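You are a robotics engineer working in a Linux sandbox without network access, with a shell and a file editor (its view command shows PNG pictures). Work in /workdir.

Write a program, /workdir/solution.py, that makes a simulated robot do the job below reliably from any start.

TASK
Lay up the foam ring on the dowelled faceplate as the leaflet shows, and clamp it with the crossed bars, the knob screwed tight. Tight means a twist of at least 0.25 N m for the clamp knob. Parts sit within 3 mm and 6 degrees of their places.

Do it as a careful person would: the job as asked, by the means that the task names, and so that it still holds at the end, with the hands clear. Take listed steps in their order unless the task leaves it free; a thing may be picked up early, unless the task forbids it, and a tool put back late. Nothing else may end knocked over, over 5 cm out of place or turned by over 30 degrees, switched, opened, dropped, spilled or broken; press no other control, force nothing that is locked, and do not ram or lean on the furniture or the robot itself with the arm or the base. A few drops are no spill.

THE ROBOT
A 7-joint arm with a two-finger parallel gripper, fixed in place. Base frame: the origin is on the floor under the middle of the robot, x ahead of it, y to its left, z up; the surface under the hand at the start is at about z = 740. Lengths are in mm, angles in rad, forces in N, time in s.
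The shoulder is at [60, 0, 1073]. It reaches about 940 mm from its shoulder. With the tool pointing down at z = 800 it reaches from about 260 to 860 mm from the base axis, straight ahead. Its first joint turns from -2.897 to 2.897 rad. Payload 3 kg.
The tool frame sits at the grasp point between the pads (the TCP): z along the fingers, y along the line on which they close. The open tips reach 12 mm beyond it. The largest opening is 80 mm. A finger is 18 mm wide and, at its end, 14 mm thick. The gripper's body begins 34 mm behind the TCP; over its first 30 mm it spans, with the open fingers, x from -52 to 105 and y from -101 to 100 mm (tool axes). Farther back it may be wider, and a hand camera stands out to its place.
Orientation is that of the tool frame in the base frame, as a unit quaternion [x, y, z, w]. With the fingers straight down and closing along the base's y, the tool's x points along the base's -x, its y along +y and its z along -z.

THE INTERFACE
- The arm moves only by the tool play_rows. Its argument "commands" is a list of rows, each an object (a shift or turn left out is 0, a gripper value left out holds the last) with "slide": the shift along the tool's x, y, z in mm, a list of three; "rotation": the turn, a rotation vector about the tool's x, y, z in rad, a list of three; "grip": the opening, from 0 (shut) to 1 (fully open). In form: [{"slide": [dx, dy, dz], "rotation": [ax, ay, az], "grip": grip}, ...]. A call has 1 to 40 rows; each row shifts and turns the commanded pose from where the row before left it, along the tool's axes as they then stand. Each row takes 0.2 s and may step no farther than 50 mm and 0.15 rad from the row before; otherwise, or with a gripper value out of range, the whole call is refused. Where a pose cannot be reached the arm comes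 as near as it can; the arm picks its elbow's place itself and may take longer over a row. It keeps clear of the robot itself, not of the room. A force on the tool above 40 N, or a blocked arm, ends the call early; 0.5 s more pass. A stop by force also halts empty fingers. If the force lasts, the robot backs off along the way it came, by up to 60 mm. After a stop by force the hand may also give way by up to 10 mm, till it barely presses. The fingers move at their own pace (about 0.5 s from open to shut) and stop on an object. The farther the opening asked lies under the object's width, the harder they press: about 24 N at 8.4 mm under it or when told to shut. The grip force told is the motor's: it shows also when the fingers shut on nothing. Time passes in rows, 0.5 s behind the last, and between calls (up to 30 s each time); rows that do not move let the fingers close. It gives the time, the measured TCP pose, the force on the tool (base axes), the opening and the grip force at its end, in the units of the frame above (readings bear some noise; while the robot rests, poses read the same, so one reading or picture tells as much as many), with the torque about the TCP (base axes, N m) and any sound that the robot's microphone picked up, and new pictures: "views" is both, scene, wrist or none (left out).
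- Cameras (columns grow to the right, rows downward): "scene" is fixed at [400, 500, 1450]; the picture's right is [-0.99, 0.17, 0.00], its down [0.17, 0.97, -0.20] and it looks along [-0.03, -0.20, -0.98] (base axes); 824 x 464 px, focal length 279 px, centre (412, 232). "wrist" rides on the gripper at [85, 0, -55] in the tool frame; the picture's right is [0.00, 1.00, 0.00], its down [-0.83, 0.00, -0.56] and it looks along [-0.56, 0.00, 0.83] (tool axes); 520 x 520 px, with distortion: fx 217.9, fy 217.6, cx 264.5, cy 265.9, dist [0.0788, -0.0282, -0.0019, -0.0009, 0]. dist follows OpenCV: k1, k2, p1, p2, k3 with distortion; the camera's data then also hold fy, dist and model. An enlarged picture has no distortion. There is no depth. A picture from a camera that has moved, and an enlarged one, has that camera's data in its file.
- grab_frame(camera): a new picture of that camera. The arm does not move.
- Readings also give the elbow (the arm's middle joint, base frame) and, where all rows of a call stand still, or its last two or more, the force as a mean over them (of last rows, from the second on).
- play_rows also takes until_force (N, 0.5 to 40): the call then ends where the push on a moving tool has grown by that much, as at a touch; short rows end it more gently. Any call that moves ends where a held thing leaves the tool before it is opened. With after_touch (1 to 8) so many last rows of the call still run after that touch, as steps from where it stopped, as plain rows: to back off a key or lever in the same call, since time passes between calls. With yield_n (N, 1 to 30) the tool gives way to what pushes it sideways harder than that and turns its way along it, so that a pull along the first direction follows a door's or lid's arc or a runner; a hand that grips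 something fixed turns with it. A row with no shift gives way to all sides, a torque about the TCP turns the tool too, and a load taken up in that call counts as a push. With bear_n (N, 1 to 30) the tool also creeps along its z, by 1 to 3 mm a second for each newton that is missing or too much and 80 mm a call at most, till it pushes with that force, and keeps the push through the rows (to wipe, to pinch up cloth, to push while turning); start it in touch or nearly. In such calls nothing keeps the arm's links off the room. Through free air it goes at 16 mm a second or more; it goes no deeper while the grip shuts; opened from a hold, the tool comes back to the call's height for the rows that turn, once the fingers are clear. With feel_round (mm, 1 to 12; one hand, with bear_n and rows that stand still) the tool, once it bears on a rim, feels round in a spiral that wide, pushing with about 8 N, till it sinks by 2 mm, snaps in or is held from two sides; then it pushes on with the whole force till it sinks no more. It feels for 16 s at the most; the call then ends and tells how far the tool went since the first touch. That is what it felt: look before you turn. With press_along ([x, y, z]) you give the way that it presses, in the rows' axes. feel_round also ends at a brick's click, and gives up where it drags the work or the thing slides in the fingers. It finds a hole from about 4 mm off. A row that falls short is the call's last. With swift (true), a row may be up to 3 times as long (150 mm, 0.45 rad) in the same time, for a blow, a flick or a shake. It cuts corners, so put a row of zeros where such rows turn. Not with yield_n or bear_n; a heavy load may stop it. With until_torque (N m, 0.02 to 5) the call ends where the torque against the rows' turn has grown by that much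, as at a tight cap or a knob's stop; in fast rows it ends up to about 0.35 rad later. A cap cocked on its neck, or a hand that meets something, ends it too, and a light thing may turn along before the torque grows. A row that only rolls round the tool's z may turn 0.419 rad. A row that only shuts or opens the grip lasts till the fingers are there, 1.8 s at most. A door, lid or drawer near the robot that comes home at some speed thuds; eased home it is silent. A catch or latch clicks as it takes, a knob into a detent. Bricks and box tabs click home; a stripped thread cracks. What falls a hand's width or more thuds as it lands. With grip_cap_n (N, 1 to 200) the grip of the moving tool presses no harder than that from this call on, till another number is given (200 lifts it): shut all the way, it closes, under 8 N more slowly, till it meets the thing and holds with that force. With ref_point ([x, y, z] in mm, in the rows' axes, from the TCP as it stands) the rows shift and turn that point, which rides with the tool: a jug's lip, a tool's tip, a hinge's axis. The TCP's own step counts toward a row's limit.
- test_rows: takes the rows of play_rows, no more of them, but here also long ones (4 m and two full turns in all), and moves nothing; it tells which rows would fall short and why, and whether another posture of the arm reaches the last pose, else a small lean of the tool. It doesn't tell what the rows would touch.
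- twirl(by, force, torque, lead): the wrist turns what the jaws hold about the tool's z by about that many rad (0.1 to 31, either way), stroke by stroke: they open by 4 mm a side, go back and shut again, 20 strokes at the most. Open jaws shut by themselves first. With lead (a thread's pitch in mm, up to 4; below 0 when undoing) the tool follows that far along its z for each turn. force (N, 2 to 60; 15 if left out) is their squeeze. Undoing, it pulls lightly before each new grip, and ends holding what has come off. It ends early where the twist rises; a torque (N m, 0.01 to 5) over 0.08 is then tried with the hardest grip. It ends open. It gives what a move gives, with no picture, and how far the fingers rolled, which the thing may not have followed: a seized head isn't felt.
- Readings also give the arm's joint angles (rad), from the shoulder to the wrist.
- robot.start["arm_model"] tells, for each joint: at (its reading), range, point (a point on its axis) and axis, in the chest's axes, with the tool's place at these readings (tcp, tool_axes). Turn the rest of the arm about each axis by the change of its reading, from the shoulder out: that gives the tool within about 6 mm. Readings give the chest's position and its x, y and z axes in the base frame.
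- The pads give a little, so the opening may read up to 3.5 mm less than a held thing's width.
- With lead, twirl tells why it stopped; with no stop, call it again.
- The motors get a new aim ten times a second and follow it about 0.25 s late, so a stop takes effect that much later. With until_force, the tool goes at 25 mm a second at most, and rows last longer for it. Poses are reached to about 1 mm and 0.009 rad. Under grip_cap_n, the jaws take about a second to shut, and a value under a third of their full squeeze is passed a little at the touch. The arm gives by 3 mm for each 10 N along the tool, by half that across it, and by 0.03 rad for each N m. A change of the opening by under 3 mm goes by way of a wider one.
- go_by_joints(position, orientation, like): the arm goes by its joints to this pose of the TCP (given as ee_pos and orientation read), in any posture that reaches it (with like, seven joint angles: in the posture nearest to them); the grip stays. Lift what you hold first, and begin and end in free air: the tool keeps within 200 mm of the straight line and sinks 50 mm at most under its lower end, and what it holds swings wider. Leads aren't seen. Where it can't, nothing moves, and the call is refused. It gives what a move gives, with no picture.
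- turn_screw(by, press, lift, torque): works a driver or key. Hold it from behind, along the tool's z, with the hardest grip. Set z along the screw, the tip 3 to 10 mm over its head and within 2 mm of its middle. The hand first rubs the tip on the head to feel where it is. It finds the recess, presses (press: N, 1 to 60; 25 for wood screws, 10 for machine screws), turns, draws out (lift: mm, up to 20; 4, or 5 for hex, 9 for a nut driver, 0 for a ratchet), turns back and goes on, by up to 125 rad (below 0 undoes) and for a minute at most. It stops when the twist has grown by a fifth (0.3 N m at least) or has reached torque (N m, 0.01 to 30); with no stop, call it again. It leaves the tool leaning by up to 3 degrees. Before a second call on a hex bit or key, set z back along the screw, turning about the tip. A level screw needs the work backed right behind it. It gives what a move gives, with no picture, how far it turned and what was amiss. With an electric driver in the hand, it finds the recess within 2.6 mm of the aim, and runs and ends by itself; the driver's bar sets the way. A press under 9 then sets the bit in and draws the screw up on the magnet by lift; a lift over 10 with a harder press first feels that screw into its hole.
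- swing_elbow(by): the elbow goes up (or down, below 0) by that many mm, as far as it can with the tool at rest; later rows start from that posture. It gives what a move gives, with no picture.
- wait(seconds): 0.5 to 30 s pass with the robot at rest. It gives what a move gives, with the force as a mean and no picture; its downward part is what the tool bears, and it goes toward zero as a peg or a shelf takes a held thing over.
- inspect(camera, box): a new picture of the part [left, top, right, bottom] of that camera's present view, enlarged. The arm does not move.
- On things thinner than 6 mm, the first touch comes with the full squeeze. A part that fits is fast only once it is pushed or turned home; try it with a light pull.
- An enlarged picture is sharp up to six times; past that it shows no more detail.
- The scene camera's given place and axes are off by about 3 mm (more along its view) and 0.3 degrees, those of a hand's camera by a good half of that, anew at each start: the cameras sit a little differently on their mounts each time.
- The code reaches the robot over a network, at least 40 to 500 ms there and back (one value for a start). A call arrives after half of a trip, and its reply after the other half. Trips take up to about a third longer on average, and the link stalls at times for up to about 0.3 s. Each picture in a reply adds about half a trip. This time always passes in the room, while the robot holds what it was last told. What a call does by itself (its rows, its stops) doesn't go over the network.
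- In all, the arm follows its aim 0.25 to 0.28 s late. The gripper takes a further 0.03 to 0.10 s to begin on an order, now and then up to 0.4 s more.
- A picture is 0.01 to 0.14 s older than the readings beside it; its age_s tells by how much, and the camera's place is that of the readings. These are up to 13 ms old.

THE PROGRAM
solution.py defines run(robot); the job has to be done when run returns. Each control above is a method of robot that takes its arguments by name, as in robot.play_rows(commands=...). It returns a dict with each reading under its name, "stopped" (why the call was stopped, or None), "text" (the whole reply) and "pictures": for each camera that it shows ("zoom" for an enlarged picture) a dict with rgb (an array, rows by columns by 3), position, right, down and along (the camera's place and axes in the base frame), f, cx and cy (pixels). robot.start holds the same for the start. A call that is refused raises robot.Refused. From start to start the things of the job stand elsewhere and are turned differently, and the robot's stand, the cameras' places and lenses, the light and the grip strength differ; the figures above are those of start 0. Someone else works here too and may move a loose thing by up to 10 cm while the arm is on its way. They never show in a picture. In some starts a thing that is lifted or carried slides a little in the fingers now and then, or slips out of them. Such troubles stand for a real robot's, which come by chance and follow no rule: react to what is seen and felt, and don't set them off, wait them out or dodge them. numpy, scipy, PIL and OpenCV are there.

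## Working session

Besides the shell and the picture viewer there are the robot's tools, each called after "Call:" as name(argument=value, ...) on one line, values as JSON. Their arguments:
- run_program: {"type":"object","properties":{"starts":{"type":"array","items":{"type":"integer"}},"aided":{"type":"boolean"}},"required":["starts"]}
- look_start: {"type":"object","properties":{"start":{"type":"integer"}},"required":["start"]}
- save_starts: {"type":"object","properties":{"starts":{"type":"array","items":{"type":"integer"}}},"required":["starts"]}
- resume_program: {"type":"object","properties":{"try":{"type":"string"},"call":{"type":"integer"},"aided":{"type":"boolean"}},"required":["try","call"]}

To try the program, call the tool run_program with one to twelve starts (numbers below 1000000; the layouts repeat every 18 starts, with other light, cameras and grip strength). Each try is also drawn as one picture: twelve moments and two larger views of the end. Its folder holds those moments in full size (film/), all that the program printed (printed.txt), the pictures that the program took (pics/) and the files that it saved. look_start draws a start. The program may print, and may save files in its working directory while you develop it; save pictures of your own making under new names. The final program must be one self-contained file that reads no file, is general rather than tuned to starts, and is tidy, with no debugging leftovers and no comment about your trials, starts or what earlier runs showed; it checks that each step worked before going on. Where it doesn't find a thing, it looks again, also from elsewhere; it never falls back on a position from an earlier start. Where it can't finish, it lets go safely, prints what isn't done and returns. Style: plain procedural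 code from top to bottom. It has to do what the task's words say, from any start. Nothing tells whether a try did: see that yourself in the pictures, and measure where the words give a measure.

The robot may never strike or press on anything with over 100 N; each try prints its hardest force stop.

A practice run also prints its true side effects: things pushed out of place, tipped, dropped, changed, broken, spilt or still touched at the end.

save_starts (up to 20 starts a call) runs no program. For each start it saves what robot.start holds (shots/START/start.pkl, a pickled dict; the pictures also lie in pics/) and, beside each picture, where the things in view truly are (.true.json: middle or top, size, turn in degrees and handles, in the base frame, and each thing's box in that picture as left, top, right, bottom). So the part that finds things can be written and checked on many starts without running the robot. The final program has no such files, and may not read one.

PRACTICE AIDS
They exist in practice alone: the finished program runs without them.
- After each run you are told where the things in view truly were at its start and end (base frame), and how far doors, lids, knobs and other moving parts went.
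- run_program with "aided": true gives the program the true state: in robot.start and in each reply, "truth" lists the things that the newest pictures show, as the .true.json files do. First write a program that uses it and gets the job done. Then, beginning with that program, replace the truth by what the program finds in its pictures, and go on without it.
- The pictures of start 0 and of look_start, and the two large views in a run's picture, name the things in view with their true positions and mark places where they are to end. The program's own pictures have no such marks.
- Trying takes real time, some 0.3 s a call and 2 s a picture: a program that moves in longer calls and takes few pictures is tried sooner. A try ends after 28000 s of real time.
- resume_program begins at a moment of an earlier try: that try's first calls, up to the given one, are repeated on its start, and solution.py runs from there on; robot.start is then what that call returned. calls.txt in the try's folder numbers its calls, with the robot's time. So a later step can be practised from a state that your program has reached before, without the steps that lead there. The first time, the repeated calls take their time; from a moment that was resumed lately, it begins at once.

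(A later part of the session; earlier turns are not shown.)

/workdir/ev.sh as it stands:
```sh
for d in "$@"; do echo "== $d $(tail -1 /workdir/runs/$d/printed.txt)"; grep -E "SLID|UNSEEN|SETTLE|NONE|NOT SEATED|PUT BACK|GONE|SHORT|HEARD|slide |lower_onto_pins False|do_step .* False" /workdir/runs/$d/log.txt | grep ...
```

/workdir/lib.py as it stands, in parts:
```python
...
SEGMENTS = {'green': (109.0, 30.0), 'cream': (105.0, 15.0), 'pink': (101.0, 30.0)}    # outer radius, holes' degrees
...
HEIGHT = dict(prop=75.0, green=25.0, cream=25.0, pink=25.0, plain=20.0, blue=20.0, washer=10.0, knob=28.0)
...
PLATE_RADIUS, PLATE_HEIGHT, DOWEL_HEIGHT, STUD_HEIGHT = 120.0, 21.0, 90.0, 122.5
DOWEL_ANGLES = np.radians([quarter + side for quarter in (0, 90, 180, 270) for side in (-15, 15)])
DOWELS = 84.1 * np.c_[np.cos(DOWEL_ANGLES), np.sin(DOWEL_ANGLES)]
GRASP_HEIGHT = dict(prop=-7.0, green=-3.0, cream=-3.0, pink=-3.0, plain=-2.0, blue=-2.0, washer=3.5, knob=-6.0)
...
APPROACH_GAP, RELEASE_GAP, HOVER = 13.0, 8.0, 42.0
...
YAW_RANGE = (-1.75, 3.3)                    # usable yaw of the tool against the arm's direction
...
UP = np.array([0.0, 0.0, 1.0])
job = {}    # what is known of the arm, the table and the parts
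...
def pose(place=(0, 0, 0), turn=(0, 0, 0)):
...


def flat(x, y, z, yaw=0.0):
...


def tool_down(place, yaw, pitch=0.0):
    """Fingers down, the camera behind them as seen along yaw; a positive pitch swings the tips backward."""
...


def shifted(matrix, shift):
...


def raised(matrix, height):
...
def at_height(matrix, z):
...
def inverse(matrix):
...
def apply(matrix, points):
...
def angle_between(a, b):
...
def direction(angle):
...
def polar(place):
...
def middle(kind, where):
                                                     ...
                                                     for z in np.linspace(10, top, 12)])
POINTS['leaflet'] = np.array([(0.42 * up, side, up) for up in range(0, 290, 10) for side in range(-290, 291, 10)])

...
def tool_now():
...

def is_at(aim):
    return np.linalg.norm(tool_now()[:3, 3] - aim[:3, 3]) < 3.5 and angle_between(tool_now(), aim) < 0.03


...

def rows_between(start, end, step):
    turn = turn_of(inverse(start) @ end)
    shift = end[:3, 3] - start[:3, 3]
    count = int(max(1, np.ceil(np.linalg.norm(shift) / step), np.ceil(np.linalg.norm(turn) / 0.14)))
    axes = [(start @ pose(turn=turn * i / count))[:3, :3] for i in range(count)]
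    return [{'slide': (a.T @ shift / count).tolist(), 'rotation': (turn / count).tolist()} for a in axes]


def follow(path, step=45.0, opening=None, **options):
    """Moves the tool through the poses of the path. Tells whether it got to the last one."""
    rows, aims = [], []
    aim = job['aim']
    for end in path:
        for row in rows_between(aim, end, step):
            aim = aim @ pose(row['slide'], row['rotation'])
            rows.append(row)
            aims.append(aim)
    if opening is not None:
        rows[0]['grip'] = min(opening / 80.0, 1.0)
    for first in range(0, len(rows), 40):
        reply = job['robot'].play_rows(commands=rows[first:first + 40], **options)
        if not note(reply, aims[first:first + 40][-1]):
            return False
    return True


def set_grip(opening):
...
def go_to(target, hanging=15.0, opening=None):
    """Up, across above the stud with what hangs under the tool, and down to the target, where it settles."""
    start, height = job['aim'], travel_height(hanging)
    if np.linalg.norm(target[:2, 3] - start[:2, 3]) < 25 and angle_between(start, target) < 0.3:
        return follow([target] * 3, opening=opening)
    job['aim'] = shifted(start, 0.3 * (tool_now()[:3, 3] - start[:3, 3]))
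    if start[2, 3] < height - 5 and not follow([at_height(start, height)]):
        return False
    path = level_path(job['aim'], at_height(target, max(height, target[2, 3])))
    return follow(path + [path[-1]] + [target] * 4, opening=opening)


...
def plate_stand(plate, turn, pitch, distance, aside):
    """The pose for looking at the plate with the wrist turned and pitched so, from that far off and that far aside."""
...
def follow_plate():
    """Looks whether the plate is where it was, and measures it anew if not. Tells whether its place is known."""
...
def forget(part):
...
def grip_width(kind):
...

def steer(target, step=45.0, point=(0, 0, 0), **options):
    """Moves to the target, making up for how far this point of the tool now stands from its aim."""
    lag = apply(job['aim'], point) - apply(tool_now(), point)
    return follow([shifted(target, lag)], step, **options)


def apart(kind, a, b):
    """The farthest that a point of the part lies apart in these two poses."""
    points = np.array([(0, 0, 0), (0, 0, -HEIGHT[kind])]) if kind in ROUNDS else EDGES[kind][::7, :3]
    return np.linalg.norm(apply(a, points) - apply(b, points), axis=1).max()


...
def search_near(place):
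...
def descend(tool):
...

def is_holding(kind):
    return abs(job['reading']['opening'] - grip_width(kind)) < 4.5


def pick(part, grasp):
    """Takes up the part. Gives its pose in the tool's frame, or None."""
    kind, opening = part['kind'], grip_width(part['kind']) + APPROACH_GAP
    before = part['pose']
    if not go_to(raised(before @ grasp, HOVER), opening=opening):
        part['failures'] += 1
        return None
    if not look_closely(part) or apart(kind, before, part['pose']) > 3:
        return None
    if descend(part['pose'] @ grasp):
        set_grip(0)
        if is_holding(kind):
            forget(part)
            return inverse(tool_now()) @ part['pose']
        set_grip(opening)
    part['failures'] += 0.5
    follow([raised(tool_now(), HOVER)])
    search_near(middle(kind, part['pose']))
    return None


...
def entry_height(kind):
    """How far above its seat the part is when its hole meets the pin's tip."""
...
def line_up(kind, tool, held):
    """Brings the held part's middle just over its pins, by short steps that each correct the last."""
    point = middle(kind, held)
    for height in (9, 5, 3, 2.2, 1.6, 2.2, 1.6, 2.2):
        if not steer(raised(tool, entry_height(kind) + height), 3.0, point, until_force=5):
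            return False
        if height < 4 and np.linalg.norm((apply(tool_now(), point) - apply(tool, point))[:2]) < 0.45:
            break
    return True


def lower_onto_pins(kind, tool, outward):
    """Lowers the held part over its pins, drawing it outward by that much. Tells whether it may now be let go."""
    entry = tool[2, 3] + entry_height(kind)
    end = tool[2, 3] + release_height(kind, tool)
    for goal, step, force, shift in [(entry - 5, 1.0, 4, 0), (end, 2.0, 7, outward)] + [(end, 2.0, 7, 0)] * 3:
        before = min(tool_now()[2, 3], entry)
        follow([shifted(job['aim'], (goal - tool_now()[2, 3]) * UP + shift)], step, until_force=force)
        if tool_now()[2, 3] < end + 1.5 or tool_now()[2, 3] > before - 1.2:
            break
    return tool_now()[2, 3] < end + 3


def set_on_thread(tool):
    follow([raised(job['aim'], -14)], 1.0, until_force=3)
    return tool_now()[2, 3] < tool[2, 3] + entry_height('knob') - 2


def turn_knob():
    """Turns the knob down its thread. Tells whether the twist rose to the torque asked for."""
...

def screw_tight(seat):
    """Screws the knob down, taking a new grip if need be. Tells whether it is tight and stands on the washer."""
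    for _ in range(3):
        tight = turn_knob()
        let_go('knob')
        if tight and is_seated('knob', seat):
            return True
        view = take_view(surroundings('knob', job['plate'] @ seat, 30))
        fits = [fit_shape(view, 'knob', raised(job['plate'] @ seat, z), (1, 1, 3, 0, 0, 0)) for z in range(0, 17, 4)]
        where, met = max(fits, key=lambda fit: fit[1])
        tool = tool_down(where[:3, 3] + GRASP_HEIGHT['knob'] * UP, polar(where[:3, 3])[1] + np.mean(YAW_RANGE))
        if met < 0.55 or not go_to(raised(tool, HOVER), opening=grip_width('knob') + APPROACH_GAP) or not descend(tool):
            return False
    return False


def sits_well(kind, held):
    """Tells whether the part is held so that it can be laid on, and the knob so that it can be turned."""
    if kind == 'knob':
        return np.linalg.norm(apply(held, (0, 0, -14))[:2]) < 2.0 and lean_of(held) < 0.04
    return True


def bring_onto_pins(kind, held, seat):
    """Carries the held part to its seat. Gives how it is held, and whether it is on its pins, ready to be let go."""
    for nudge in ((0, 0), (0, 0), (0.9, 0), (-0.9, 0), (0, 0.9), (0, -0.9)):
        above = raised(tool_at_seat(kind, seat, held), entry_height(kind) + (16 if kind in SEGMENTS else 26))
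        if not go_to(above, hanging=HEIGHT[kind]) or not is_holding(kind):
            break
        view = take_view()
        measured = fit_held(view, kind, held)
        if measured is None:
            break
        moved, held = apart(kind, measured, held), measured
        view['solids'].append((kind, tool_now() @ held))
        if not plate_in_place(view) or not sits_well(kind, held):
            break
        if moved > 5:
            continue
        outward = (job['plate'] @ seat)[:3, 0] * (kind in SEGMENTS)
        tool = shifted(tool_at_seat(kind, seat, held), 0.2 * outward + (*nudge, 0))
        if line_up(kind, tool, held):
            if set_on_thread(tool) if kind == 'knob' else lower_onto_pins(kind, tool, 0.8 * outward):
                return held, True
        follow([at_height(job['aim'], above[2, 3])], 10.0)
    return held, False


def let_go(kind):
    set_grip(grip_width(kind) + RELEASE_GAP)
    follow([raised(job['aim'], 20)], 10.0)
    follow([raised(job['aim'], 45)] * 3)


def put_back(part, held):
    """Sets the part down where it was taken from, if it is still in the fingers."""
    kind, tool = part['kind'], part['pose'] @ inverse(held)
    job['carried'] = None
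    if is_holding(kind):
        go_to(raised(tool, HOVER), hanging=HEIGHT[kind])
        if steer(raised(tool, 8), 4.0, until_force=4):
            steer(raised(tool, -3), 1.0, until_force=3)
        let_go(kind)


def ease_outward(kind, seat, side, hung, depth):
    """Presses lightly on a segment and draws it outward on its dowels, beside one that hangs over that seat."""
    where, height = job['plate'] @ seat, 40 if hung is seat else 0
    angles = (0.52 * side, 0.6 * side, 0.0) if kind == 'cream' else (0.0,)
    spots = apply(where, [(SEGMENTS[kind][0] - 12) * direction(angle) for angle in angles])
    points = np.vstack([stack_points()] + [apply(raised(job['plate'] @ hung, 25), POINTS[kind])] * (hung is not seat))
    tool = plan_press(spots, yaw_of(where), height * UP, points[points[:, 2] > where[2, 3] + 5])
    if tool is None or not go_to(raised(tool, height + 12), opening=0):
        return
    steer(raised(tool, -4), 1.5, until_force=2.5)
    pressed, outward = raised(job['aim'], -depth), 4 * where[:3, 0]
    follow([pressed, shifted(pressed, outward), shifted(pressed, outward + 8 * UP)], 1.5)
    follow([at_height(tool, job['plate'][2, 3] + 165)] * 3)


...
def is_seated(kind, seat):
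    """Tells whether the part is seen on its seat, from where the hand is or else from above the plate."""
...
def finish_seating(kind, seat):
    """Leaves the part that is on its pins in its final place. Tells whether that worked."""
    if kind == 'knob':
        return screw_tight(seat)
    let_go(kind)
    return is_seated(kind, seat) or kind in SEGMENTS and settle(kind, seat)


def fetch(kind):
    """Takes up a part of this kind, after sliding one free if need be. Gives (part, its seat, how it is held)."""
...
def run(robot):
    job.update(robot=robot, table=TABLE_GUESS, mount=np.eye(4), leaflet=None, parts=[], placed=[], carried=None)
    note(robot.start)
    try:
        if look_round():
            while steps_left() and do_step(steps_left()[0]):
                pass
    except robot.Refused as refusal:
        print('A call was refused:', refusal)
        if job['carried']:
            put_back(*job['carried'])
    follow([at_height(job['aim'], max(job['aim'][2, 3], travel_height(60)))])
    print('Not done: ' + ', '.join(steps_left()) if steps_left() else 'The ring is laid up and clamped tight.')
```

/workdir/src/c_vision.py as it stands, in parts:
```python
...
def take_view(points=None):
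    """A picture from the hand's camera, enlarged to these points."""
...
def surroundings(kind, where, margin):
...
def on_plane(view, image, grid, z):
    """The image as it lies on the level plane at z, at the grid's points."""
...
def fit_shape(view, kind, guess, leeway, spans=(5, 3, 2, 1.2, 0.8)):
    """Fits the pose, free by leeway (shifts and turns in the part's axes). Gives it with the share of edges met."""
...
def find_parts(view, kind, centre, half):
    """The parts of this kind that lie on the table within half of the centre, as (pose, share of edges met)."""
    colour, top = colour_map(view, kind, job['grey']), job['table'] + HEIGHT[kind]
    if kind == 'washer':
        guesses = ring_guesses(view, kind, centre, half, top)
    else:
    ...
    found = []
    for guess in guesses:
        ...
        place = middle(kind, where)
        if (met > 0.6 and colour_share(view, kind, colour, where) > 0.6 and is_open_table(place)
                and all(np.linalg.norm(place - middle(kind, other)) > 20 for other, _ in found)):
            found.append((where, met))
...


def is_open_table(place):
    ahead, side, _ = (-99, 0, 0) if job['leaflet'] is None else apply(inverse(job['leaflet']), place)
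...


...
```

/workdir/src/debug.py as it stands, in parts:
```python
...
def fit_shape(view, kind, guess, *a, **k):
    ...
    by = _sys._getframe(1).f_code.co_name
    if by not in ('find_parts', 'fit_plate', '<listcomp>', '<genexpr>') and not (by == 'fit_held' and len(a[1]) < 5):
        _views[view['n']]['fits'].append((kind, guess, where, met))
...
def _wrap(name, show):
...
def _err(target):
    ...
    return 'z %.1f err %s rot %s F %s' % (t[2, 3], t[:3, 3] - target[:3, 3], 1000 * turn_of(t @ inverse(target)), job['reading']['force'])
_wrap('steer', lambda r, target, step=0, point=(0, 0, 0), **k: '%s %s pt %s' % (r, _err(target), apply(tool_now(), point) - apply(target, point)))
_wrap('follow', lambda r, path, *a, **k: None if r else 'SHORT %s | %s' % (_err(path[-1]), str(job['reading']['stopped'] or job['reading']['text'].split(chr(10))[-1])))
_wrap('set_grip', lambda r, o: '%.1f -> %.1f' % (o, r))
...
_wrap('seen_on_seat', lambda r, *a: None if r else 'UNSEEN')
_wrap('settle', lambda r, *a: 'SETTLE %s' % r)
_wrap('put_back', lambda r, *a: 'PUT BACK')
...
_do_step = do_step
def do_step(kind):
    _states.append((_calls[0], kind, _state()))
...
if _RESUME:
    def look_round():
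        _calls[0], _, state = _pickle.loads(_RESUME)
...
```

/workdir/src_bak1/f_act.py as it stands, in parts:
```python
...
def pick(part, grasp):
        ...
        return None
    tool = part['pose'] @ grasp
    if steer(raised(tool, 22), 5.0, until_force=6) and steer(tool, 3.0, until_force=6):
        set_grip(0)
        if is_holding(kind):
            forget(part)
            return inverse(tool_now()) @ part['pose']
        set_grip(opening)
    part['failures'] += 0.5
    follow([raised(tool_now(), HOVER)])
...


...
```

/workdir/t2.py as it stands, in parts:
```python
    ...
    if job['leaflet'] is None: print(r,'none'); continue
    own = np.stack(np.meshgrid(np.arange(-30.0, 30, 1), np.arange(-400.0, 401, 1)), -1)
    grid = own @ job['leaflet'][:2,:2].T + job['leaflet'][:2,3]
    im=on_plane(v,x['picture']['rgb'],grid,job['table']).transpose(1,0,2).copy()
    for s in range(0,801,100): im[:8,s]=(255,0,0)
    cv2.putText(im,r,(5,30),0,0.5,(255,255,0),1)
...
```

```bash
cd /workdir; python3 - <<'EOF'
p='src/b_arm.py'; s=open(p).read()
old=s[s.index('def is_at'):s.index('def rows_between')]
new='''def is_at(aim, slack):
    return np.linalg.norm(tool_now()[:3, 3] - aim[:3, 3]) < slack and angle_between(tool_now(), aim) < slack / 200


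def note(reading, aim=None, trust=0.0):
    """Takes in a reply and tells whether the arm got to the aim.

    The arm wanders about its aim, more so in fast moves. The pose from which the next rows count is therefore moved
    toward the measured one only by the share trust."""
    job['reading'] = reading
    expected = aim is not None and not reading['stopped']
    if expected and not is_at(aim, 5):
        job['reading'] = job['robot'].wait(seconds=1.5)
    arrived = expected and is_at(aim, 11)
    job['aim'] = tool_now()
    if arrived:
        job['aim'] = shifted(job['aim'], (1 - trust) * (aim[:3, 3] - job['aim'][:3, 3]))
    return arrived


'''
s=s.replace(old,new)
s=s.replace("if not note(reply, aims[first:first + 40][-1]):","if not note(reply, aims[first:first + 40][-1], 0.5 if step < 4 else 0.15):")
s=s.replace('''    job['aim'] = shifted(start, 0.3 * (tool_now()[:3, 3] - start[:3, 3]))
''','')
open(p,'w').write(s)

p='src/f_act.py'; s=open(p).read()
old=s[s.index('def steer'):s.index('def apart')]
new='''def creep(target, step, force):
    """Moves slowly to the target, but stops at a touch of that force. Tells whether it got there."""
    return follow([target], step, until_force=force)


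'''
s=s.replace(old,new)
import re
s=s.replace("steer(raised(tool, entry_height(kind) + height), 3.0, point, until_force=5)","creep(raised(tool, entry_height(kind) + height), 3.0, 5)")
s=re.sub(r"steer\((.*?), ([\d.]+), until_force=([\d.]+)\)",r"creep(\1, \2, \3)",s)
s=s.replace("follow([shifted(job['aim'], (goal - tool_now()[2, 3]) * UP + shift)], step, until_force=force)","creep(shifted(job['aim'], (goal - tool_now()[2, 3]) * UP + shift), step, force)")
s=s.replace("follow([raised(job['aim'], -14)], 1.0, until_force=3)","creep(raised(job['aim'], -14), 1.0, 3)")
s=s.replace('''    return creep(raised(tool, 22), 5.0, 6) and creep(tool, 3.0, 6)
''','''    return creep(raised(tool, 22), 4.0, 6) and creep(raised(tool, 3), 3.0, 6) and creep(tool, 1.5, 6)
''')
s=s.replace('''    if descend(part['pose'] @ grasp):
        set_grip(0)
        if is_holding(kind):
            forget(part)
            return inverse(tool_now()) @ part['pose']
''','''    tool = part['pose'] @ grasp
    if descend(tool):
        set_grip(0)
        if is_holding(kind):
            forget(part)
            centred = shifted(inverse(tool_now()), (0, -apply(inverse(tool_now()), tool[:3, 3])[1], 0))
            return centred @ part['pose']
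''')
s=s.replace('''        if tool_now()[2, 3] < end + 1.5 or tool_now()[2, 3] > before - 1.2:
''','''        if tool_now()[2, 3] < end + 1.5 or tool_now()[2, 3] > before - 1.2 or has_slipped():
''')
s=s.replace('''def is_holding(kind):
    return abs(job['reading']['opening'] - grip_width(kind)) < 4.5
''','''def has_slipped():
    return 'left the tool' in (job['reading']['stopped'] or '')


def is_holding(kind):
    return abs(job['reading']['opening'] - grip_width(kind)) < 4.5 and not has_slipped()
''')
s=s.replace('''                return held, True
        follow([at_height(job['aim'], above[2, 3])], 10.0)
''','''                return held, True
        if not is_holding(kind):
            break
        follow([at_height(job['aim'], above[2, 3])], 10.0)
''')
old=s[s.index('def do_step'):s.index('def look_round')]
new='''def fell_on_pins(kind, seat):
    """Tells whether a part that is no longer in the fingers is seen on its pins."""
    go_to(plate_stand(job['plate'], 0.0, 0.3, 215, 0), opening=80)
    view = take_view(surroundings('plate', job['plate'], 20))
    heights = np.arange(0, entry_height(kind), 4.0)
    fits = [fit_shape(view, kind, raised(job['plate'] @ seat, z), (1, 1, 3, 0.05, 0.05, 0.02), (3, 2, 1.2, 0.8))
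            for z in heights]
    return max(met for _, met in fits) > 0.65


def do_step(kind):
    """Lays one part of this kind on the plate. Tells whether it sits there."""
    for _ in range(5):
        part, seat, held = fetch(kind)
        if part is None:
            return False
        job['carried'] = (part, held)
        held, on_pins = bring_onto_pins(kind, held, seat)
        job['carried'], place = None, tool_now()[:3, 3]
        if on_pins:
            if kind != 'knob':
                let_go(kind)
        elif is_holding(kind):
            put_back(part, held)
        else:
            let_go(kind)
            on_pins = fell_on_pins(kind, seat)
        if on_pins:
            if not finish_seating(kind, seat):
                return False
            job['placed'].append((kind, seat))
            return True
        if not follow_plate():
            return False
        search_near(place)
        search_near(middle(kind, part['pose']))
    return False


'''
s=s.replace(old,new)
s=s.replace('''    let_go(kind)
    return is_seated(kind, seat) or kind in SEGMENTS''','''    return is_seated(kind, seat) or kind in SEGMENTS''')
old=s[s.index('def screw_tight'):s.index('def sits_well')]
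new='''def reach_knob(seat):
    """Brings the open fingers round the knob that stands on the stud. Tells whether that worked."""
    view = take_view(surroundings('knob', job['plate'] @ seat, 30))
    fits = [fit_shape(view, 'knob', raised(job['plate'] @ seat, z), (1, 1, 3, 0, 0, 0)) for z in range(0, 17, 4)]
    where, met = max(fits, key=lambda fit: fit[1])
    tool = tool_down(where[:3, 3] + GRASP_HEIGHT['knob'] * UP, polar(where[:3, 3])[1] + np.mean(YAW_RANGE))
    return met > 0.55 and go_to(raised(tool, HOVER), opening=grip_width('knob') + APPROACH_GAP) and descend(tool)


def screw_tight(seat):
    """Screws the knob down, taking a new grip if need be. Tells whether it is tight and stands on the washer."""
    for _ in range(3):
        if not is_holding('knob') and not reach_knob(seat):
            return False
        tight = turn_knob()
        let_go('knob')
        if tight and is_seated('knob', seat):
            return True
    return False


'''
s=s.replace(old,new)
old=s[s.index('def put_back'):s.index('def ease_outward')]
new='''def put_back(part, held):
    """Sets the held part down where it was taken from."""
    kind, tool = part['kind'], part['pose'] @ inverse(held)
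    if go_to(raised(tool, HOVER), hanging=HEIGHT[kind]) and creep(raised(tool, 8), 4.0, 4):
        creep(raised(tool, -3), 1.0, 3)
    let_go(kind)


'''
s=s.replace(old,new)
s=s.replace("        if job['carried']:\n","        if job['carried']:\n")
open(p,'w').write(s)

p='src/a_kit.py'; s=open(p).read()
s=s.replace("POINTS['leaflet'] = np.array([(0.42 * up, side, up) for up in range(0, 290, 10) for side in range(-290, 291, 10)])",
"POINTS['leaflet'] = np.array([(LEAFLET_SLOPE * up, side, up) for up in range(0, 290, 10)\n                              for side in np.linspace(-LEAFLET_HALF - 10, LEAFLET_HALF + 10, 45)])")
s=s.replace("DOWEL_ANGLES =","LEAFLET_HALF, LEAFLET_SLOPE = 214.0, 0.42\nDOWEL_ANGLES =")
open(p,'w').write(s)

p='src/c_vision.py'; s=open(p).read()
s=s.replace("is_open_table(place)\n","is_open_table(view, place)\n")
old=s[s.index('def is_open_table'):]
new='''def is_open_table(view, place):
    """Tells whether the picture shows the table at this place, rather than the plate or the leaflet."""
    if job['leaflet'] is not None:
        ends = apply(inverse(job['leaflet']), [view['camera'][:3, 3], place])
        behind = ends[:, 0] - LEAFLET_SLOPE * ends[:, 2]
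        if behind[1] > 0 and abs(np.interp(0, behind, ends[:, 1])) < LEAFLET_HALF:
            return False
    return np.linalg.norm(place[:2] - job['plate'][:2, 3]) > PLATE_RADIUS + 5 and polar(place)[0] < 1000


def find_leaflet(view):
    """Finds the leaflet's foot, a long straight step up to white, and turns the plate's frame to point its x there."""
    own = np.stack(np.meshgrid(np.arange(210.0, 420, 2), np.arange(-440.0, 441, 4)), -1)
    best, plates = 0.2, [job['plate'] @ flat(0, 0, 0, quarter * np.pi / 2) for quarter in range(4)]
    for plate, skew in itertools.product(plates, np.linspace(-0.08, 0.08, 17)):
        if plate[:3, 0] @ direction(polar(plate[:3, 3])[1]) < 0:
            continue
        frame = plate @ flat(0, 0, -PLATE_HEIGHT, skew)
        grid = own @ frame[:2, :2].T + frame[:2, 3]
        colours = on_plane(view, view['log'], grid, job['table']) - job['grey']
        free, light = on_plane(view, view['free'], grid, job['table']), colours.mean(2)
        white = (np.ptp(colours, axis=2) < 0.2) & (light > 0.1)
        step = np.clip((light[:, 5:] - light[:, :-5]) / 0.15, 0, 1) * white[:, 5:]
        plain = np.linalg.norm(colours[:, 5:] - colours[:, :-5], axis=2) < 0.1
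        score = ndimage.uniform_filter1d((step - 0.5 * plain) * free[:, 5:] * free[:, :-5], int(LEAFLET_HALF / 2), 0,
                                         mode='constant')
        if score.max() > best:
            row, column = np.unravel_index(score.argmax(), score.shape)
            best, job['plate'], job['leaflet'] = score.max(), plate, frame @ pose((*own[row, column + 2], 0))


'''
s=s.replace(old,new)
open(p,'w').write(s)

p='src/debug.py'; s=open(p).read()
old=s[s.index("_wrap('steer'"):s.index("_wrap('follow'")]
s=s.replace(old,"_wrap('creep', lambda r, target, *a: '%s %s' % (r, _err(target)))\n")
s=s.replace("None if r else 'SHORT %s | %s' % (_err(path[-1]), str(job['reading']['stopped'] or job['reading']['text'].split(chr(10))[-1])))",
 "None if r or 'changed by as much' in str(job['reading']['stopped']) else 'SHORT %s | %s' % (_err(path[-1]), str(job['reading']['stopped'])[:50]))")
s=s.replace("('find_parts', 'fit_plate',","('find_parts', 'fit_plate', 'follow_plate', 'fell_on_pins', 'reach_knob',")
s=s.replace("_wrap('settle',","_wrap('fell_on_pins', lambda r, *a: 'FELL %s' % r)\n_wrap('settle',")
open(p,'w').write(s)
EOF
sed -i 's/SLID|UNSEEN/SLID|FELL|UNSEEN/; s/| grep -v "knob" //' ev.sh
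sh mk.sh; grep -n steer lib.py; sed -i 's/np.arange(-400.0, 401, 1)/np.arange(-400.0, 401, 1)/; s/for s in range(0,801,100): im\[:8,s\]=(255,0,0)/im[:,[186,614]]=(255,0,0); im[30,::4]=(0,255,0)/' t2.py; python3 t2.py
```

```text
(no output)
```

View /workdir/pics/v.png

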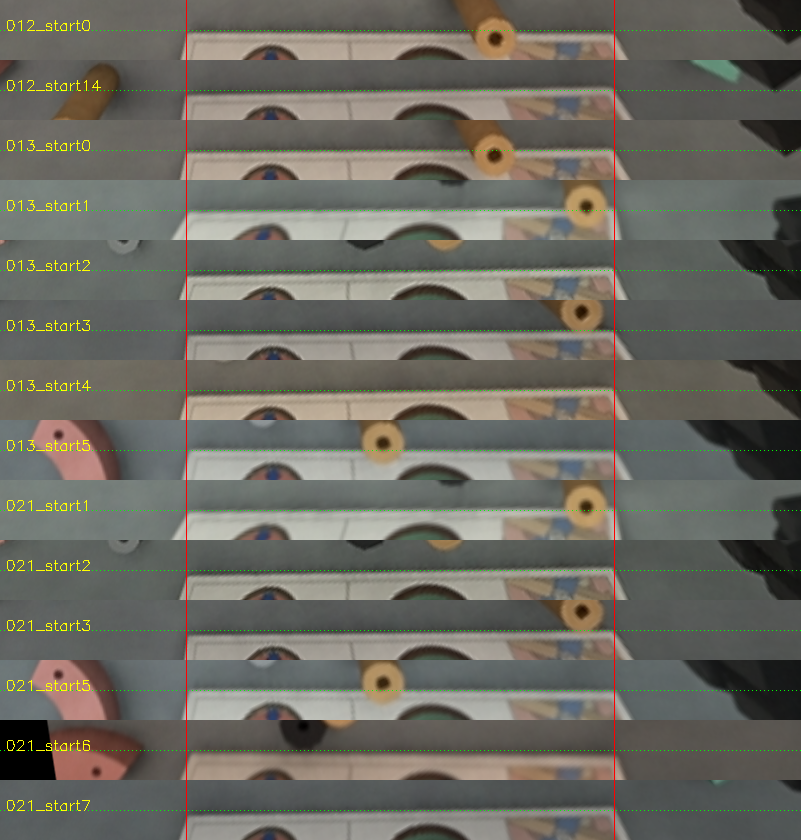

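Call:
run_program(starts=[5,6,7,2,8,9])

```text
start 5: the program ran to its end; ended at 993 s after 399 calls; force stops 0; side effects: none; picture: runs/024_start5/film.png
truly, at the start (base frame, mm): green foam segment middle [413.0, 376.0, 752.0], turned 0.0 degrees; green foam segment middle [594.0, 497.0, 752.0], turned 0.0 degrees; green foam segment middle [479.0, -168.0, 752.0], turned 15.0 degrees; green foam segment middle [591.0, 24.0, 752.0], turned 180.0 degrees; cream foam segment middle [402.0, 491.0, 752.0], turned -174.0 degrees; cream foam segment middle [653.0, 588.0, 752.0], turned 6.0 degrees; cream foam segment middle [395.0, 29.0, 752.0], turned 179.0 degrees; cream foam segment middle [588.0, -65.0, 752.0], turned 177.0 degrees; pink foam segment middle [460.0, 727.0, 752.0], turned -161.0 degrees; pink foam segment middle [582.0, 401.0, 752.0], turned -3.0 degrees; pink foam segment middle [415.0, -59.0, 752.0], turned 175.0 degrees; pink foam segment middle [755.0, -73.0, 752.0], turned 17.0 degrees; centre prop middle [703.0, 213.0, 777.0], turned 162.0 degrees; plain clamp bar middle [419.0, 633.0, 750.0], turned 4.0 degrees; blue clamp bar middle [528.0, -285.0, 750.0], turned 163.0 degrees; thick washer middle [711.0, 105.0, 745.0], turned -112.0 degrees
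truly, at the end (base frame, mm): green foam segment middle [415.0, 265.0, 774.0], turned 45.0 degrees; green foam segment middle [415.0, 156.0, 774.0], turned 135.0 degrees; green foam segment middle [525.0, 156.0, 774.0], turned -135.0 degrees; green foam segment middle [524.0, 265.0, 774.0], turned -45.0 degrees; cream foam segment middle [470.0, 285.0, 799.0], turned 0.0 degrees; cream foam segment middle [395.0, 210.0, 799.0], turned 90.0 degrees; cream foam segment middle [545.0, 210.0, 799.0], turned -90.0 degrees; cream foam segment middle [470.0, 136.0, 799.0], turned -180.0 degrees; pink foam segment middle [418.0, 262.0, 824.0], turned 45.0 degrees; pink foam segment middle [522.0, 262.0, 824.0], turned -45.0 degrees; pink foam segment middle [522.0, 158.0, 824.0], turned -135.0 degrees; pink foam segment middle [418.0, 158.0, 824.0], turned 135.0 degrees; centre prop middle [470.0, 210.0, 799.0], turned -106.0 degrees; plain clamp bar middle [470.0, 210.0, 847.0], turned 90.0 degrees; blue clamp bar middle [469.0, 209.0, 847.0], turned -180.0 degrees; thick washer middle [470.0, 209.0, 862.0], turned -22.0 degrees
The ring is laid up and clamped tight.
cpu 23 views 69 placed 17

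start 6: the program ran to its end; ended at 922 s after 463 calls; force stops 0; side effects: none; picture: runs/024_start6/film.png
truly, at the start (base frame, mm): green foam segment middle [525.0, 28.0, 752.0], turned -54.0 degrees; green foam segment middle [889.0, 152.0, 752.0], turned 162.0 degrees; green foam segment middle [200.0, -440.0, 752.0], turned -41.0 degrees; green foam segment middle [409.0, -384.0, 752.0], turned 133.0 degrees; cream foam segment middle [587.0, 92.0, 752.0], turned -43.0 degrees; cream foam segment middle [693.0, -22.0, 752.0], turned -138.0 degrees; cream foam segment middle [248.0, -217.0, 752.0], turned 150.0 degrees; cream foam segment middle [322.0, -424.0, 752.0], turned 143.0 degrees; pink foam segment middle [647.0, 148.0, 752.0], turned -45.0 degrees; pink foam segment middle [730.0, -131.0, 752.0], turned -150.0 degrees; pink foam segment middle [95.0, -304.0, 752.0], turned 41.0 degrees; pink foam segment middle [422.0, -581.0, 752.0], turned 54.0 degrees; centre prop middle [542.0, -306.0, 777.0], turned 137.0 degrees; plain clamp bar middle [771.0, 130.0, 750.0], turned -43.0 degrees; blue clamp bar middle [73.0, -511.0, 750.0], turned 169.0 degrees; thick washer middle [619.0, -242.0, 745.0], turned -20.0 degrees
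truly, at the end (base frame, mm): green foam segment middle [368.0, -148.0, 774.0], turned 90.0 degrees; green foam segment middle [445.0, -72.0, 774.0], turned 0.0 degrees; green foam segment middle [445.0, -225.0, 774.0], turned 180.0 degrees; green foam segment middle [522.0, -148.0, 774.0], turned -90.0 degrees; cream foam segment middle [393.0, -95.0, 799.0], turned 46.0 degrees; cream foam segment middle [498.0, -95.0, 799.0], turned -45.0 degrees; cream foam segment middle [498.0, -201.0, 799.0], turned -135.0 degrees; cream foam segment middle [392.0, -201.0, 799.0], turned 135.0 degrees; pink foam segment middle [519.0, -148.0, 824.0], turned -90.0 degrees; pink foam segment middle [445.0, -222.0, 824.0], turned -180.0 degrees; pink foam segment middle [445.0, -75.0, 824.0], turned 0.0 degrees; pink foam segment middle [373.0, -149.0, 824.0], turned 90.0 degrees; centre prop middle [446.0, -148.0, 799.0], turned 91.0 degrees; plain clamp bar middle [445.0, -149.0, 847.0], turned -135.0 degrees; blue clamp bar middle [445.0, -149.0, 847.0], turned 135.0 degrees; thick washer middle [445.0, -149.0, 862.0], turned -20.0 degrees
The ring is laid up and clamped tight.
cpu 23 views 78 placed 17

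start 7: the program ran to its end; ended at 1058 s after 466 calls; force stops 0; side effects: none; picture: runs/024_start7/film.png
truly, at the start (base frame, mm): green foam segment middle [326.0, 443.0, 752.0], turned 3.0 degrees; green foam segment middle [592.0, 545.0, 752.0], turned -16.0 degrees; green foam segment middle [363.0, -106.0, 752.0], turned 174.0 degrees; green foam segment middle [536.0, 78.0, 752.0], turned 173.0 degrees; cream foam segment middle [343.0, 530.0, 752.0], turned -1.0 degrees; cream foam segment middle [533.0, 694.0, 752.0], turned -10.0 degrees; cream foam segment middle [329.0, 77.0, 752.0], turned 180.0 degrees; cream foam segment middle [553.0, -12.0, 752.0], turned -177.0 degrees; pink foam segment middle [335.0, 643.0, 752.0], turned -30.0 degrees; pink foam segment middle [519.0, 440.0, 752.0], turned -7.0 degrees; pink foam segment middle [310.0, -9.0, 752.0], turned 2.0 degrees; pink foam segment middle [560.0, -134.0, 752.0], turned -160.0 degrees; centre prop middle [578.0, 233.0, 777.0], turned 5.0 degrees; plain clamp bar middle [360.0, 793.0, 750.0], turned -174.0 degrees; blue clamp bar middle [400.0, -248.0, 750.0], turned -10.0 degrees; thick washer middle [575.0, 299.0, 745.0], turned 86.0 degrees
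truly, at the end (base frame, mm): green foam segment middle [366.0, 206.0, 774.0], turned 135.0 degrees; green foam segment middle [475.0, 315.0, 774.0], turned -45.0 degrees; green foam segment middle [475.0, 205.0, 774.0], turned -135.0 degrees; green foam segment middle [365.0, 315.0, 774.0], turned 45.0 degrees; cream foam segment middle [419.0, 335.0, 799.0], turned 0.0 degrees; cream foam segment middle [345.0, 260.0, 799.0], turned 90.0 degrees; cream foam segment middle [495.0, 260.0, 799.0], turned -89.0 degrees; cream foam segment middle [420.0, 185.0, 799.0], turned 180.0 degrees; pink foam segment middle [472.0, 208.0, 824.0], turned -135.0 degrees; pink foam segment middle [368.0, 312.0, 824.0], turned 45.0 degrees; pink foam segment middle [368.0, 208.0, 824.0], turned 135.0 degrees; pink foam segment middle [472.0, 311.0, 824.0], turned -45.0 degrees; centre prop middle [420.0, 260.0, 799.0], turned -42.0 degrees; plain clamp bar middle [420.0, 260.0, 847.0], turned 90.0 degrees; blue clamp bar middle [420.0, 259.0, 847.0], turned 0.0 degrees; thick washer middle [421.0, 260.0, 862.0], turned -47.0 degrees
The ring is laid up and clamped tight.
cpu 39 views 79 placed 17

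start 2: the program ran to its end; ended at 857 s after 401 calls; force stops 0; side effects: none; picture: runs/024_start2/film.png
truly, at the start (base frame, mm): green foam segment middle [598.0, 43.0, 752.0], turned -47.0 degrees; green foam segment middle [800.0, -58.0, 752.0], turned -46.0 degrees; green foam segment middle [234.0, -383.0, 752.0], turned 134.0 degrees; green foam segment middle [454.0, -353.0, 752.0], turned 134.0 degrees; cream foam segment middle [655.0, 124.0, 752.0], turned -44.0 degrees; cream foam segment middle [846.0, 30.0, 752.0], turned 140.0 degrees; cream foam segment middle [340.0, -222.0, 752.0], turned 132.0 degrees; cream foam segment middle [397.0, -418.0, 752.0], turned 135.0 degrees; pink foam segment middle [884.0, 257.0, 752.0], turned 140.0 degrees; pink foam segment middle [729.0, -126.0, 752.0], turned -47.0 degrees; pink foam segment middle [277.0, -288.0, 752.0], turned 136.0 degrees; pink foam segment middle [341.0, -621.0, 752.0], turned 19.0 degrees; centre prop middle [671.0, -287.0, 777.0], turned -141.0 degrees; plain clamp bar middle [842.0, 139.0, 750.0], turned -44.0 degrees; blue clamp bar middle [110.0, -474.0, 750.0], turned 95.0 degrees; thick washer middle [486.0, -531.0, 745.0], turned 17.0 degrees
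truly, at the end (base frame, mm): green foam segment middle [439.0, -149.0, 774.0], turned 90.0 degrees; green foam segment middle [593.0, -149.0, 774.0], turned -90.0 degrees; green foam segment middle [516.0, -226.0, 774.0], turned -180.0 degrees; green foam segment middle [516.0, -71.0, 774.0], turned 0.0 degrees; cream foam segment middle [569.0, -96.0, 799.0], turned -45.0 degrees; cream foam segment middle [464.0, -95.0, 799.0], turned 45.0 degrees; cream foam segment middle [569.0, -202.0, 799.0], turned -135.0 degrees; cream foam segment middle [463.0, -202.0, 799.0], turned 135.0 degrees; pink foam segment middle [590.0, -149.0, 824.0], turned -90.0 degrees; pink foam segment middle [517.0, -75.0, 824.0], turned 0.0 degrees; pink foam segment middle [516.0, -221.0, 824.0], turned -180.0 degrees; pink foam segment middle [443.0, -148.0, 824.0], turned 90.0 degrees; centre prop middle [516.0, -148.0, 799.0], turned -95.0 degrees; plain clamp bar middle [516.0, -148.0, 847.0], turned -135.0 degrees; blue clamp bar middle [516.0, -148.0, 847.0], turned -45.0 degrees; thick washer middle [515.0, -148.0, 862.0], turned 61.0 degrees
The ring is laid up and clamped tight.
cpu 35 views 70 placed 17

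start 8: the program ran to its end; ended at 1037 s after 484 calls; force stops 0; side effects: none; picture: runs/024_start8/film.png
truly, at the start (base frame, mm): green foam segment middle [366.0, 483.0, 752.0], turned -3.0 degrees; green foam segment middle [560.0, 585.0, 752.0], turned 4.0 degrees; green foam segment middle [312.0, -139.0, 752.0], turned 114.0 degrees; green foam segment middle [514.0, 126.0, 752.0], turned 175.0 degrees; cream foam segment middle [350.0, 580.0, 752.0], turned 2.0 degrees; cream foam segment middle [570.0, 680.0, 752.0], turned 2.0 degrees; cream foam segment middle [325.0, 126.0, 752.0], turned -177.0 degrees; cream foam segment middle [553.0, 31.0, 752.0], turned -177.0 degrees; pink foam segment middle [346.0, 668.0, 752.0], turned -3.0 degrees; pink foam segment middle [551.0, 486.0, 752.0], turned 4.0 degrees; pink foam segment middle [325.0, 17.0, 752.0], turned -170.0 degrees; pink foam segment middle [581.0, -60.0, 752.0], turned -172.0 degrees; centre prop middle [590.0, 333.0, 777.0], turned -64.0 degrees; plain clamp bar middle [454.0, 788.0, 750.0], turned -13.0 degrees; blue clamp bar middle [460.0, -213.0, 750.0], turned -64.0 degrees; thick washer middle [640.0, 128.0, 745.0], turned 84.0 degrees
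truly, at the end (base frame, mm): green foam segment middle [366.0, 256.0, 774.0], turned 135.0 degrees; green foam segment middle [475.0, 365.0, 774.0], turned -45.0 degrees; green foam segment middle [365.0, 365.0, 774.0], turned 45.0 degrees; green foam segment middle [475.0, 256.0, 774.0], turned -135.0 degrees; cream foam segment middle [420.0, 386.0, 799.0], turned 0.0 degrees; cream foam segment middle [495.0, 310.0, 799.0], turned -90.0 degrees; cream foam segment middle [344.0, 310.0, 799.0], turned 90.0 degrees; cream foam segment middle [420.0, 235.0, 799.0], turned -180.0 degrees; pink foam segment middle [369.0, 258.0, 824.0], turned 135.0 degrees; pink foam segment middle [368.0, 361.0, 824.0], turned 45.0 degrees; pink foam segment middle [472.0, 258.0, 824.0], turned -135.0 degrees; pink foam segment middle [472.0, 361.0, 824.0], turned -45.0 degrees; centre prop middle [420.0, 310.0, 799.0], turned -110.0 degrees; plain clamp bar middle [420.0, 310.0, 847.0], turned -90.0 degrees; blue clamp bar middle [419.0, 310.0, 847.0], turned -180.0 degrees; thick washer middle [420.0, 309.0, 862.0], turned 174.0 degrees
The ring is laid up and clamped tight.
cpu 28 views 86 placed 17

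start 9: the program ran to its end; ended at 191 s after 66 calls; force stops 0; side effects: none; picture: runs/024_start9/film.png
truly, at the start (base frame, mm): green foam segment middle [327.0, 391.0, 752.0], turned 53.0 degrees; green foam segment middle [391.0, 578.0, 752.0], turned 43.0 degrees; green foam segment middle [736.0, -31.0, 752.0], turned -145.0 degrees; green foam segment middle [718.0, 251.0, 752.0], turned -136.0 degrees; cream foam segment middle [252.0, 468.0, 752.0], turned 51.0 degrees; cream foam segment middle [375.0, 685.0, 752.0], turned -132.0 degrees; cream foam segment middle [584.0, 139.0, 752.0], turned -136.0 degrees; cream foam segment middle [793.0, 189.0, 752.0], turned -128.0 degrees; pink foam segment middle [92.0, 666.0, 752.0], turned -165.0 degrees; pink foam segment middle [463.0, 517.0, 752.0], turned 57.0 degrees; pink foam segment middle [657.0, 75.0, 752.0], turned -132.0 degrees; pink foam segment middle [870.0, 107.0, 752.0], turned -115.0 degrees; centre prop middle [636.0, 472.0, 777.0], turned -124.0 degrees; plain clamp bar middle [222.0, 636.0, 750.0], turned 42.0 degrees; blue clamp bar middle [920.0, -38.0, 750.0], turned 73.0 degrees; thick washer middle [553.0, 583.0, 745.0], turned 36.0 degrees
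truly, at the end (base frame, mm): green foam segment middle [327.0, 391.0, 752.0], turned 53.0 degrees; green foam segment middle [391.0, 578.0, 752.0], turned 43.0 degrees; green foam segment middle [736.0, -31.0, 752.0], turned -145.0 degrees; green foam segment middle [718.0, 251.0, 752.0], turned -136.0 degrees; cream foam segment middle [252.0, 468.0, 752.0], turned 51.0 degrees; cream foam segment middle [375.0, 685.0, 752.0], turned -132.0 degrees; cream foam segment middle [584.0, 139.0, 752.0], turned -136.0 degrees; cream foam segment middle [793.0, 189.0, 752.0], turned -128.0 degrees; pink foam segment middle [92.0, 666.0, 752.0], turned -165.0 degrees; pink foam segment middle [463.0, 517.0, 752.0], turned 57.0 degrees; pink foam segment middle [657.0, 75.0, 752.0], turned -132.0 degrees; pink foam segment middle [870.0, 107.0, 752.0], turned -115.0 degrees; centre prop middle [633.0, 405.0, 757.0], turned 176.0 degrees; plain clamp bar middle [222.0, 636.0, 750.0], turned 42.0 degrees; blue clamp bar middle [920.0, -38.0, 750.0], turned 73.0 degrees; thick washer middle [553.0, 583.0, 745.0], turned 36.0 degrees
Not done: prop, green, green, green, green, cream, cream, cream, cream, pink, pink, pink, pink, plain, blue, washer, knob
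cpu 43 views 29 placed 0
```

```bash
cd /workdir; W=150 N=14 bash ev.sh 024_start5 024_start6 024_start7 024_start2 024_start8 024_start9
```

```text
== 024_start5 cpu 23 views 69 placed 17
 266  561.4 fit_held SLID pink shift [ 0.96  1.07 11.  ] turn [ 0.1  -0.32 -0.75] met 0.95
 357  744.2 put_back PUT BACK
== 024_start6 cpu 23 views 78 placed 17
  61  124.3 seen_on_seat UNSEEN
  82  157.2 seen_on_seat UNSEEN
 171  302.0 seen_on_seat UNSEEN
 212  362.4 seen_on_seat UNSEEN
 329  551.4 lower_onto_pins False entry 894.4 z 865.4 err [0.43 0.02 8.54] rot [ 2.88 10.28  0.44] F [-0.5, 0.1, -0.2]
 339  565.4 lower_onto_pins False entry 894.3 z 874.1 err [-0.08 -0.85 17.33] rot [ 6.81  4.05 -0.12] F [0.7, 0.3, 0.9]
 349  580.8 lower_onto_pins False entry 894.4 z 866.3 err [ 0.67 -0.18  9.42] rot [ 2.34 -1.18  4.14] F [0.3, 0.1, 0.4]
 359  596.2 lower_onto_pins False entry 894.5 z 866.9 err [ 0.58 -0.14  9.94] rot [-5.31 -5.31 -8.33] F [4.7, -2.9, 0.6]
 368  610.5 lower_onto_pins False entry 894.1 z 866.4 err [ 0.39 -1.1   9.76] rot [-0.01  2.57 -5.8 ] F [0.9, 0.0, 2.0]
 399  652.8 lower_onto_pins False entry 897.8 z 896.2 err [ 0.12 -0.71 25.87] rot [ 0.46  0.78 -0.04] F [-1.4, 0.4, 1.7]
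 408  663.2 lower_onto_pins False entry 898.3 z 896.4 err [-0.11  0.05 25.58] rot [-2.96 -2.68 -4.02] F [-0.2, 0.2, 2.3]
 435  709.8 put_back PUT BACK
== 024_start7 cpu 39 views 79 placed 17
 123  241.0 seen_on_seat UNSEEN
 126  245.4 seen_on_seat UNSEEN
 126  245.4 is_seated NOT SEATED
 135  270.8 seen_on_seat UNSEEN
 137  275.6 seen_on_seat UNSEEN
 137  275.6 is_seated NOT SEATED
 146  304.5 settle SETTLE True
 154  325.3 follow SHORT z 933.2 err [ 0.86 -1.88 -0.78] rot [ 6.22 -0.83  0.69] F [0.6, -0.9, 0.5] | stopped in row 4: the held thing left the tool; 
 159  335.9 fell_on_pins FELL False
 196  404.3 fit_held SLID cream shift [-1.31 -0.54 -0.02] turn [-0.12 -0.04  2.23] met 0.99
 217  441.4 fit_held SLID cream shift [0.3  0.69 2.65] turn [-0.39 -0.27 -0.15] met 0.98
 258  513.0 fit_held SLID pink shift [1.62 0.34 1.19] turn [ 1.15  1.03 -3.4 ] met 0.99
 280  551.8 fit_held SLID pink shift [0.71 0.93 4.15] turn [-0.09 -2.91  2.49] met 1.00
 332  639.3 fit_held SLID pink shift [-1.   -0.61  6.41] turn [-0.22 -0.25  0.26] met 0.95
== 024_start2 cpu 35 views 70 placed 17
  84  162.6 look_closely GONE green
 133  242.4 fit_held SLID cream shift [ 0.92 -0.68  3.16] turn [-0.19 -0.44  0.  ] met 0.99
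 153  275.0 fit_held SLID cream shift [ 0.23 -0.75  2.9 ] turn [ 0.14 -0.97  0.66] met 0.98
 282  472.8 slide pink [-70.   0.   0.] lean 0.40
 291  499.1 slide pink [-70.   0.   0.] lean 0.40
 321  557.5 fit_held SLID plain shift [-0.73 -0.92  1.37] turn [-0.12 -4.55 -0.26] met 0.99
 341  595.6 fit_held SLID blue shift [-1.74 -0.    1.55] turn [ 0.12 -7.57 -0.12] met 0.93
== 024_start8 cpu 28 views 86 placed 17
  30   72.2 fit_held SLID prop shift [-3.52 -0.5   1.28] turn [-0.4   1.25  0.  ] met 0.91
  60  128.5 seen_on_seat UNSEEN
  81  164.3 seen_on_seat UNSEEN
 102  198.8 seen_on_seat UNSEEN
 126  235.3 seen_on_seat UNSEEN
 149  273.2 seen_on_seat UNSEEN
 191  343.6 seen_on_seat UNSEEN
 194  347.8 seen_on_seat UNSEEN
 194  347.8 is_seated NOT SEATED
 207  391.2 settle SETTLE True
 226  421.4 seen_on_seat UNSEEN
 325  590.8 slide plain [-38.27 -92.39   0.  ] lean 0.60
 334  617.5 slide plain [-49.5 -49.5   0. ] lean 0.40
 360  667.6 look_closely GONE blue
== 024_start9 cpu 43 views 29 placed 0
  28   73.7 follow SHORT z 982.4 err [ 2.04 -1.38 -1.02] rot [ 5.99  4.02 -0.01] F [0.3, -1.0, -0.5] | stopped in row 4: the held thing left the tool;
  33   81.3 fell_on_pins FELL False
  65  187.4 do_step prop False ==========
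```

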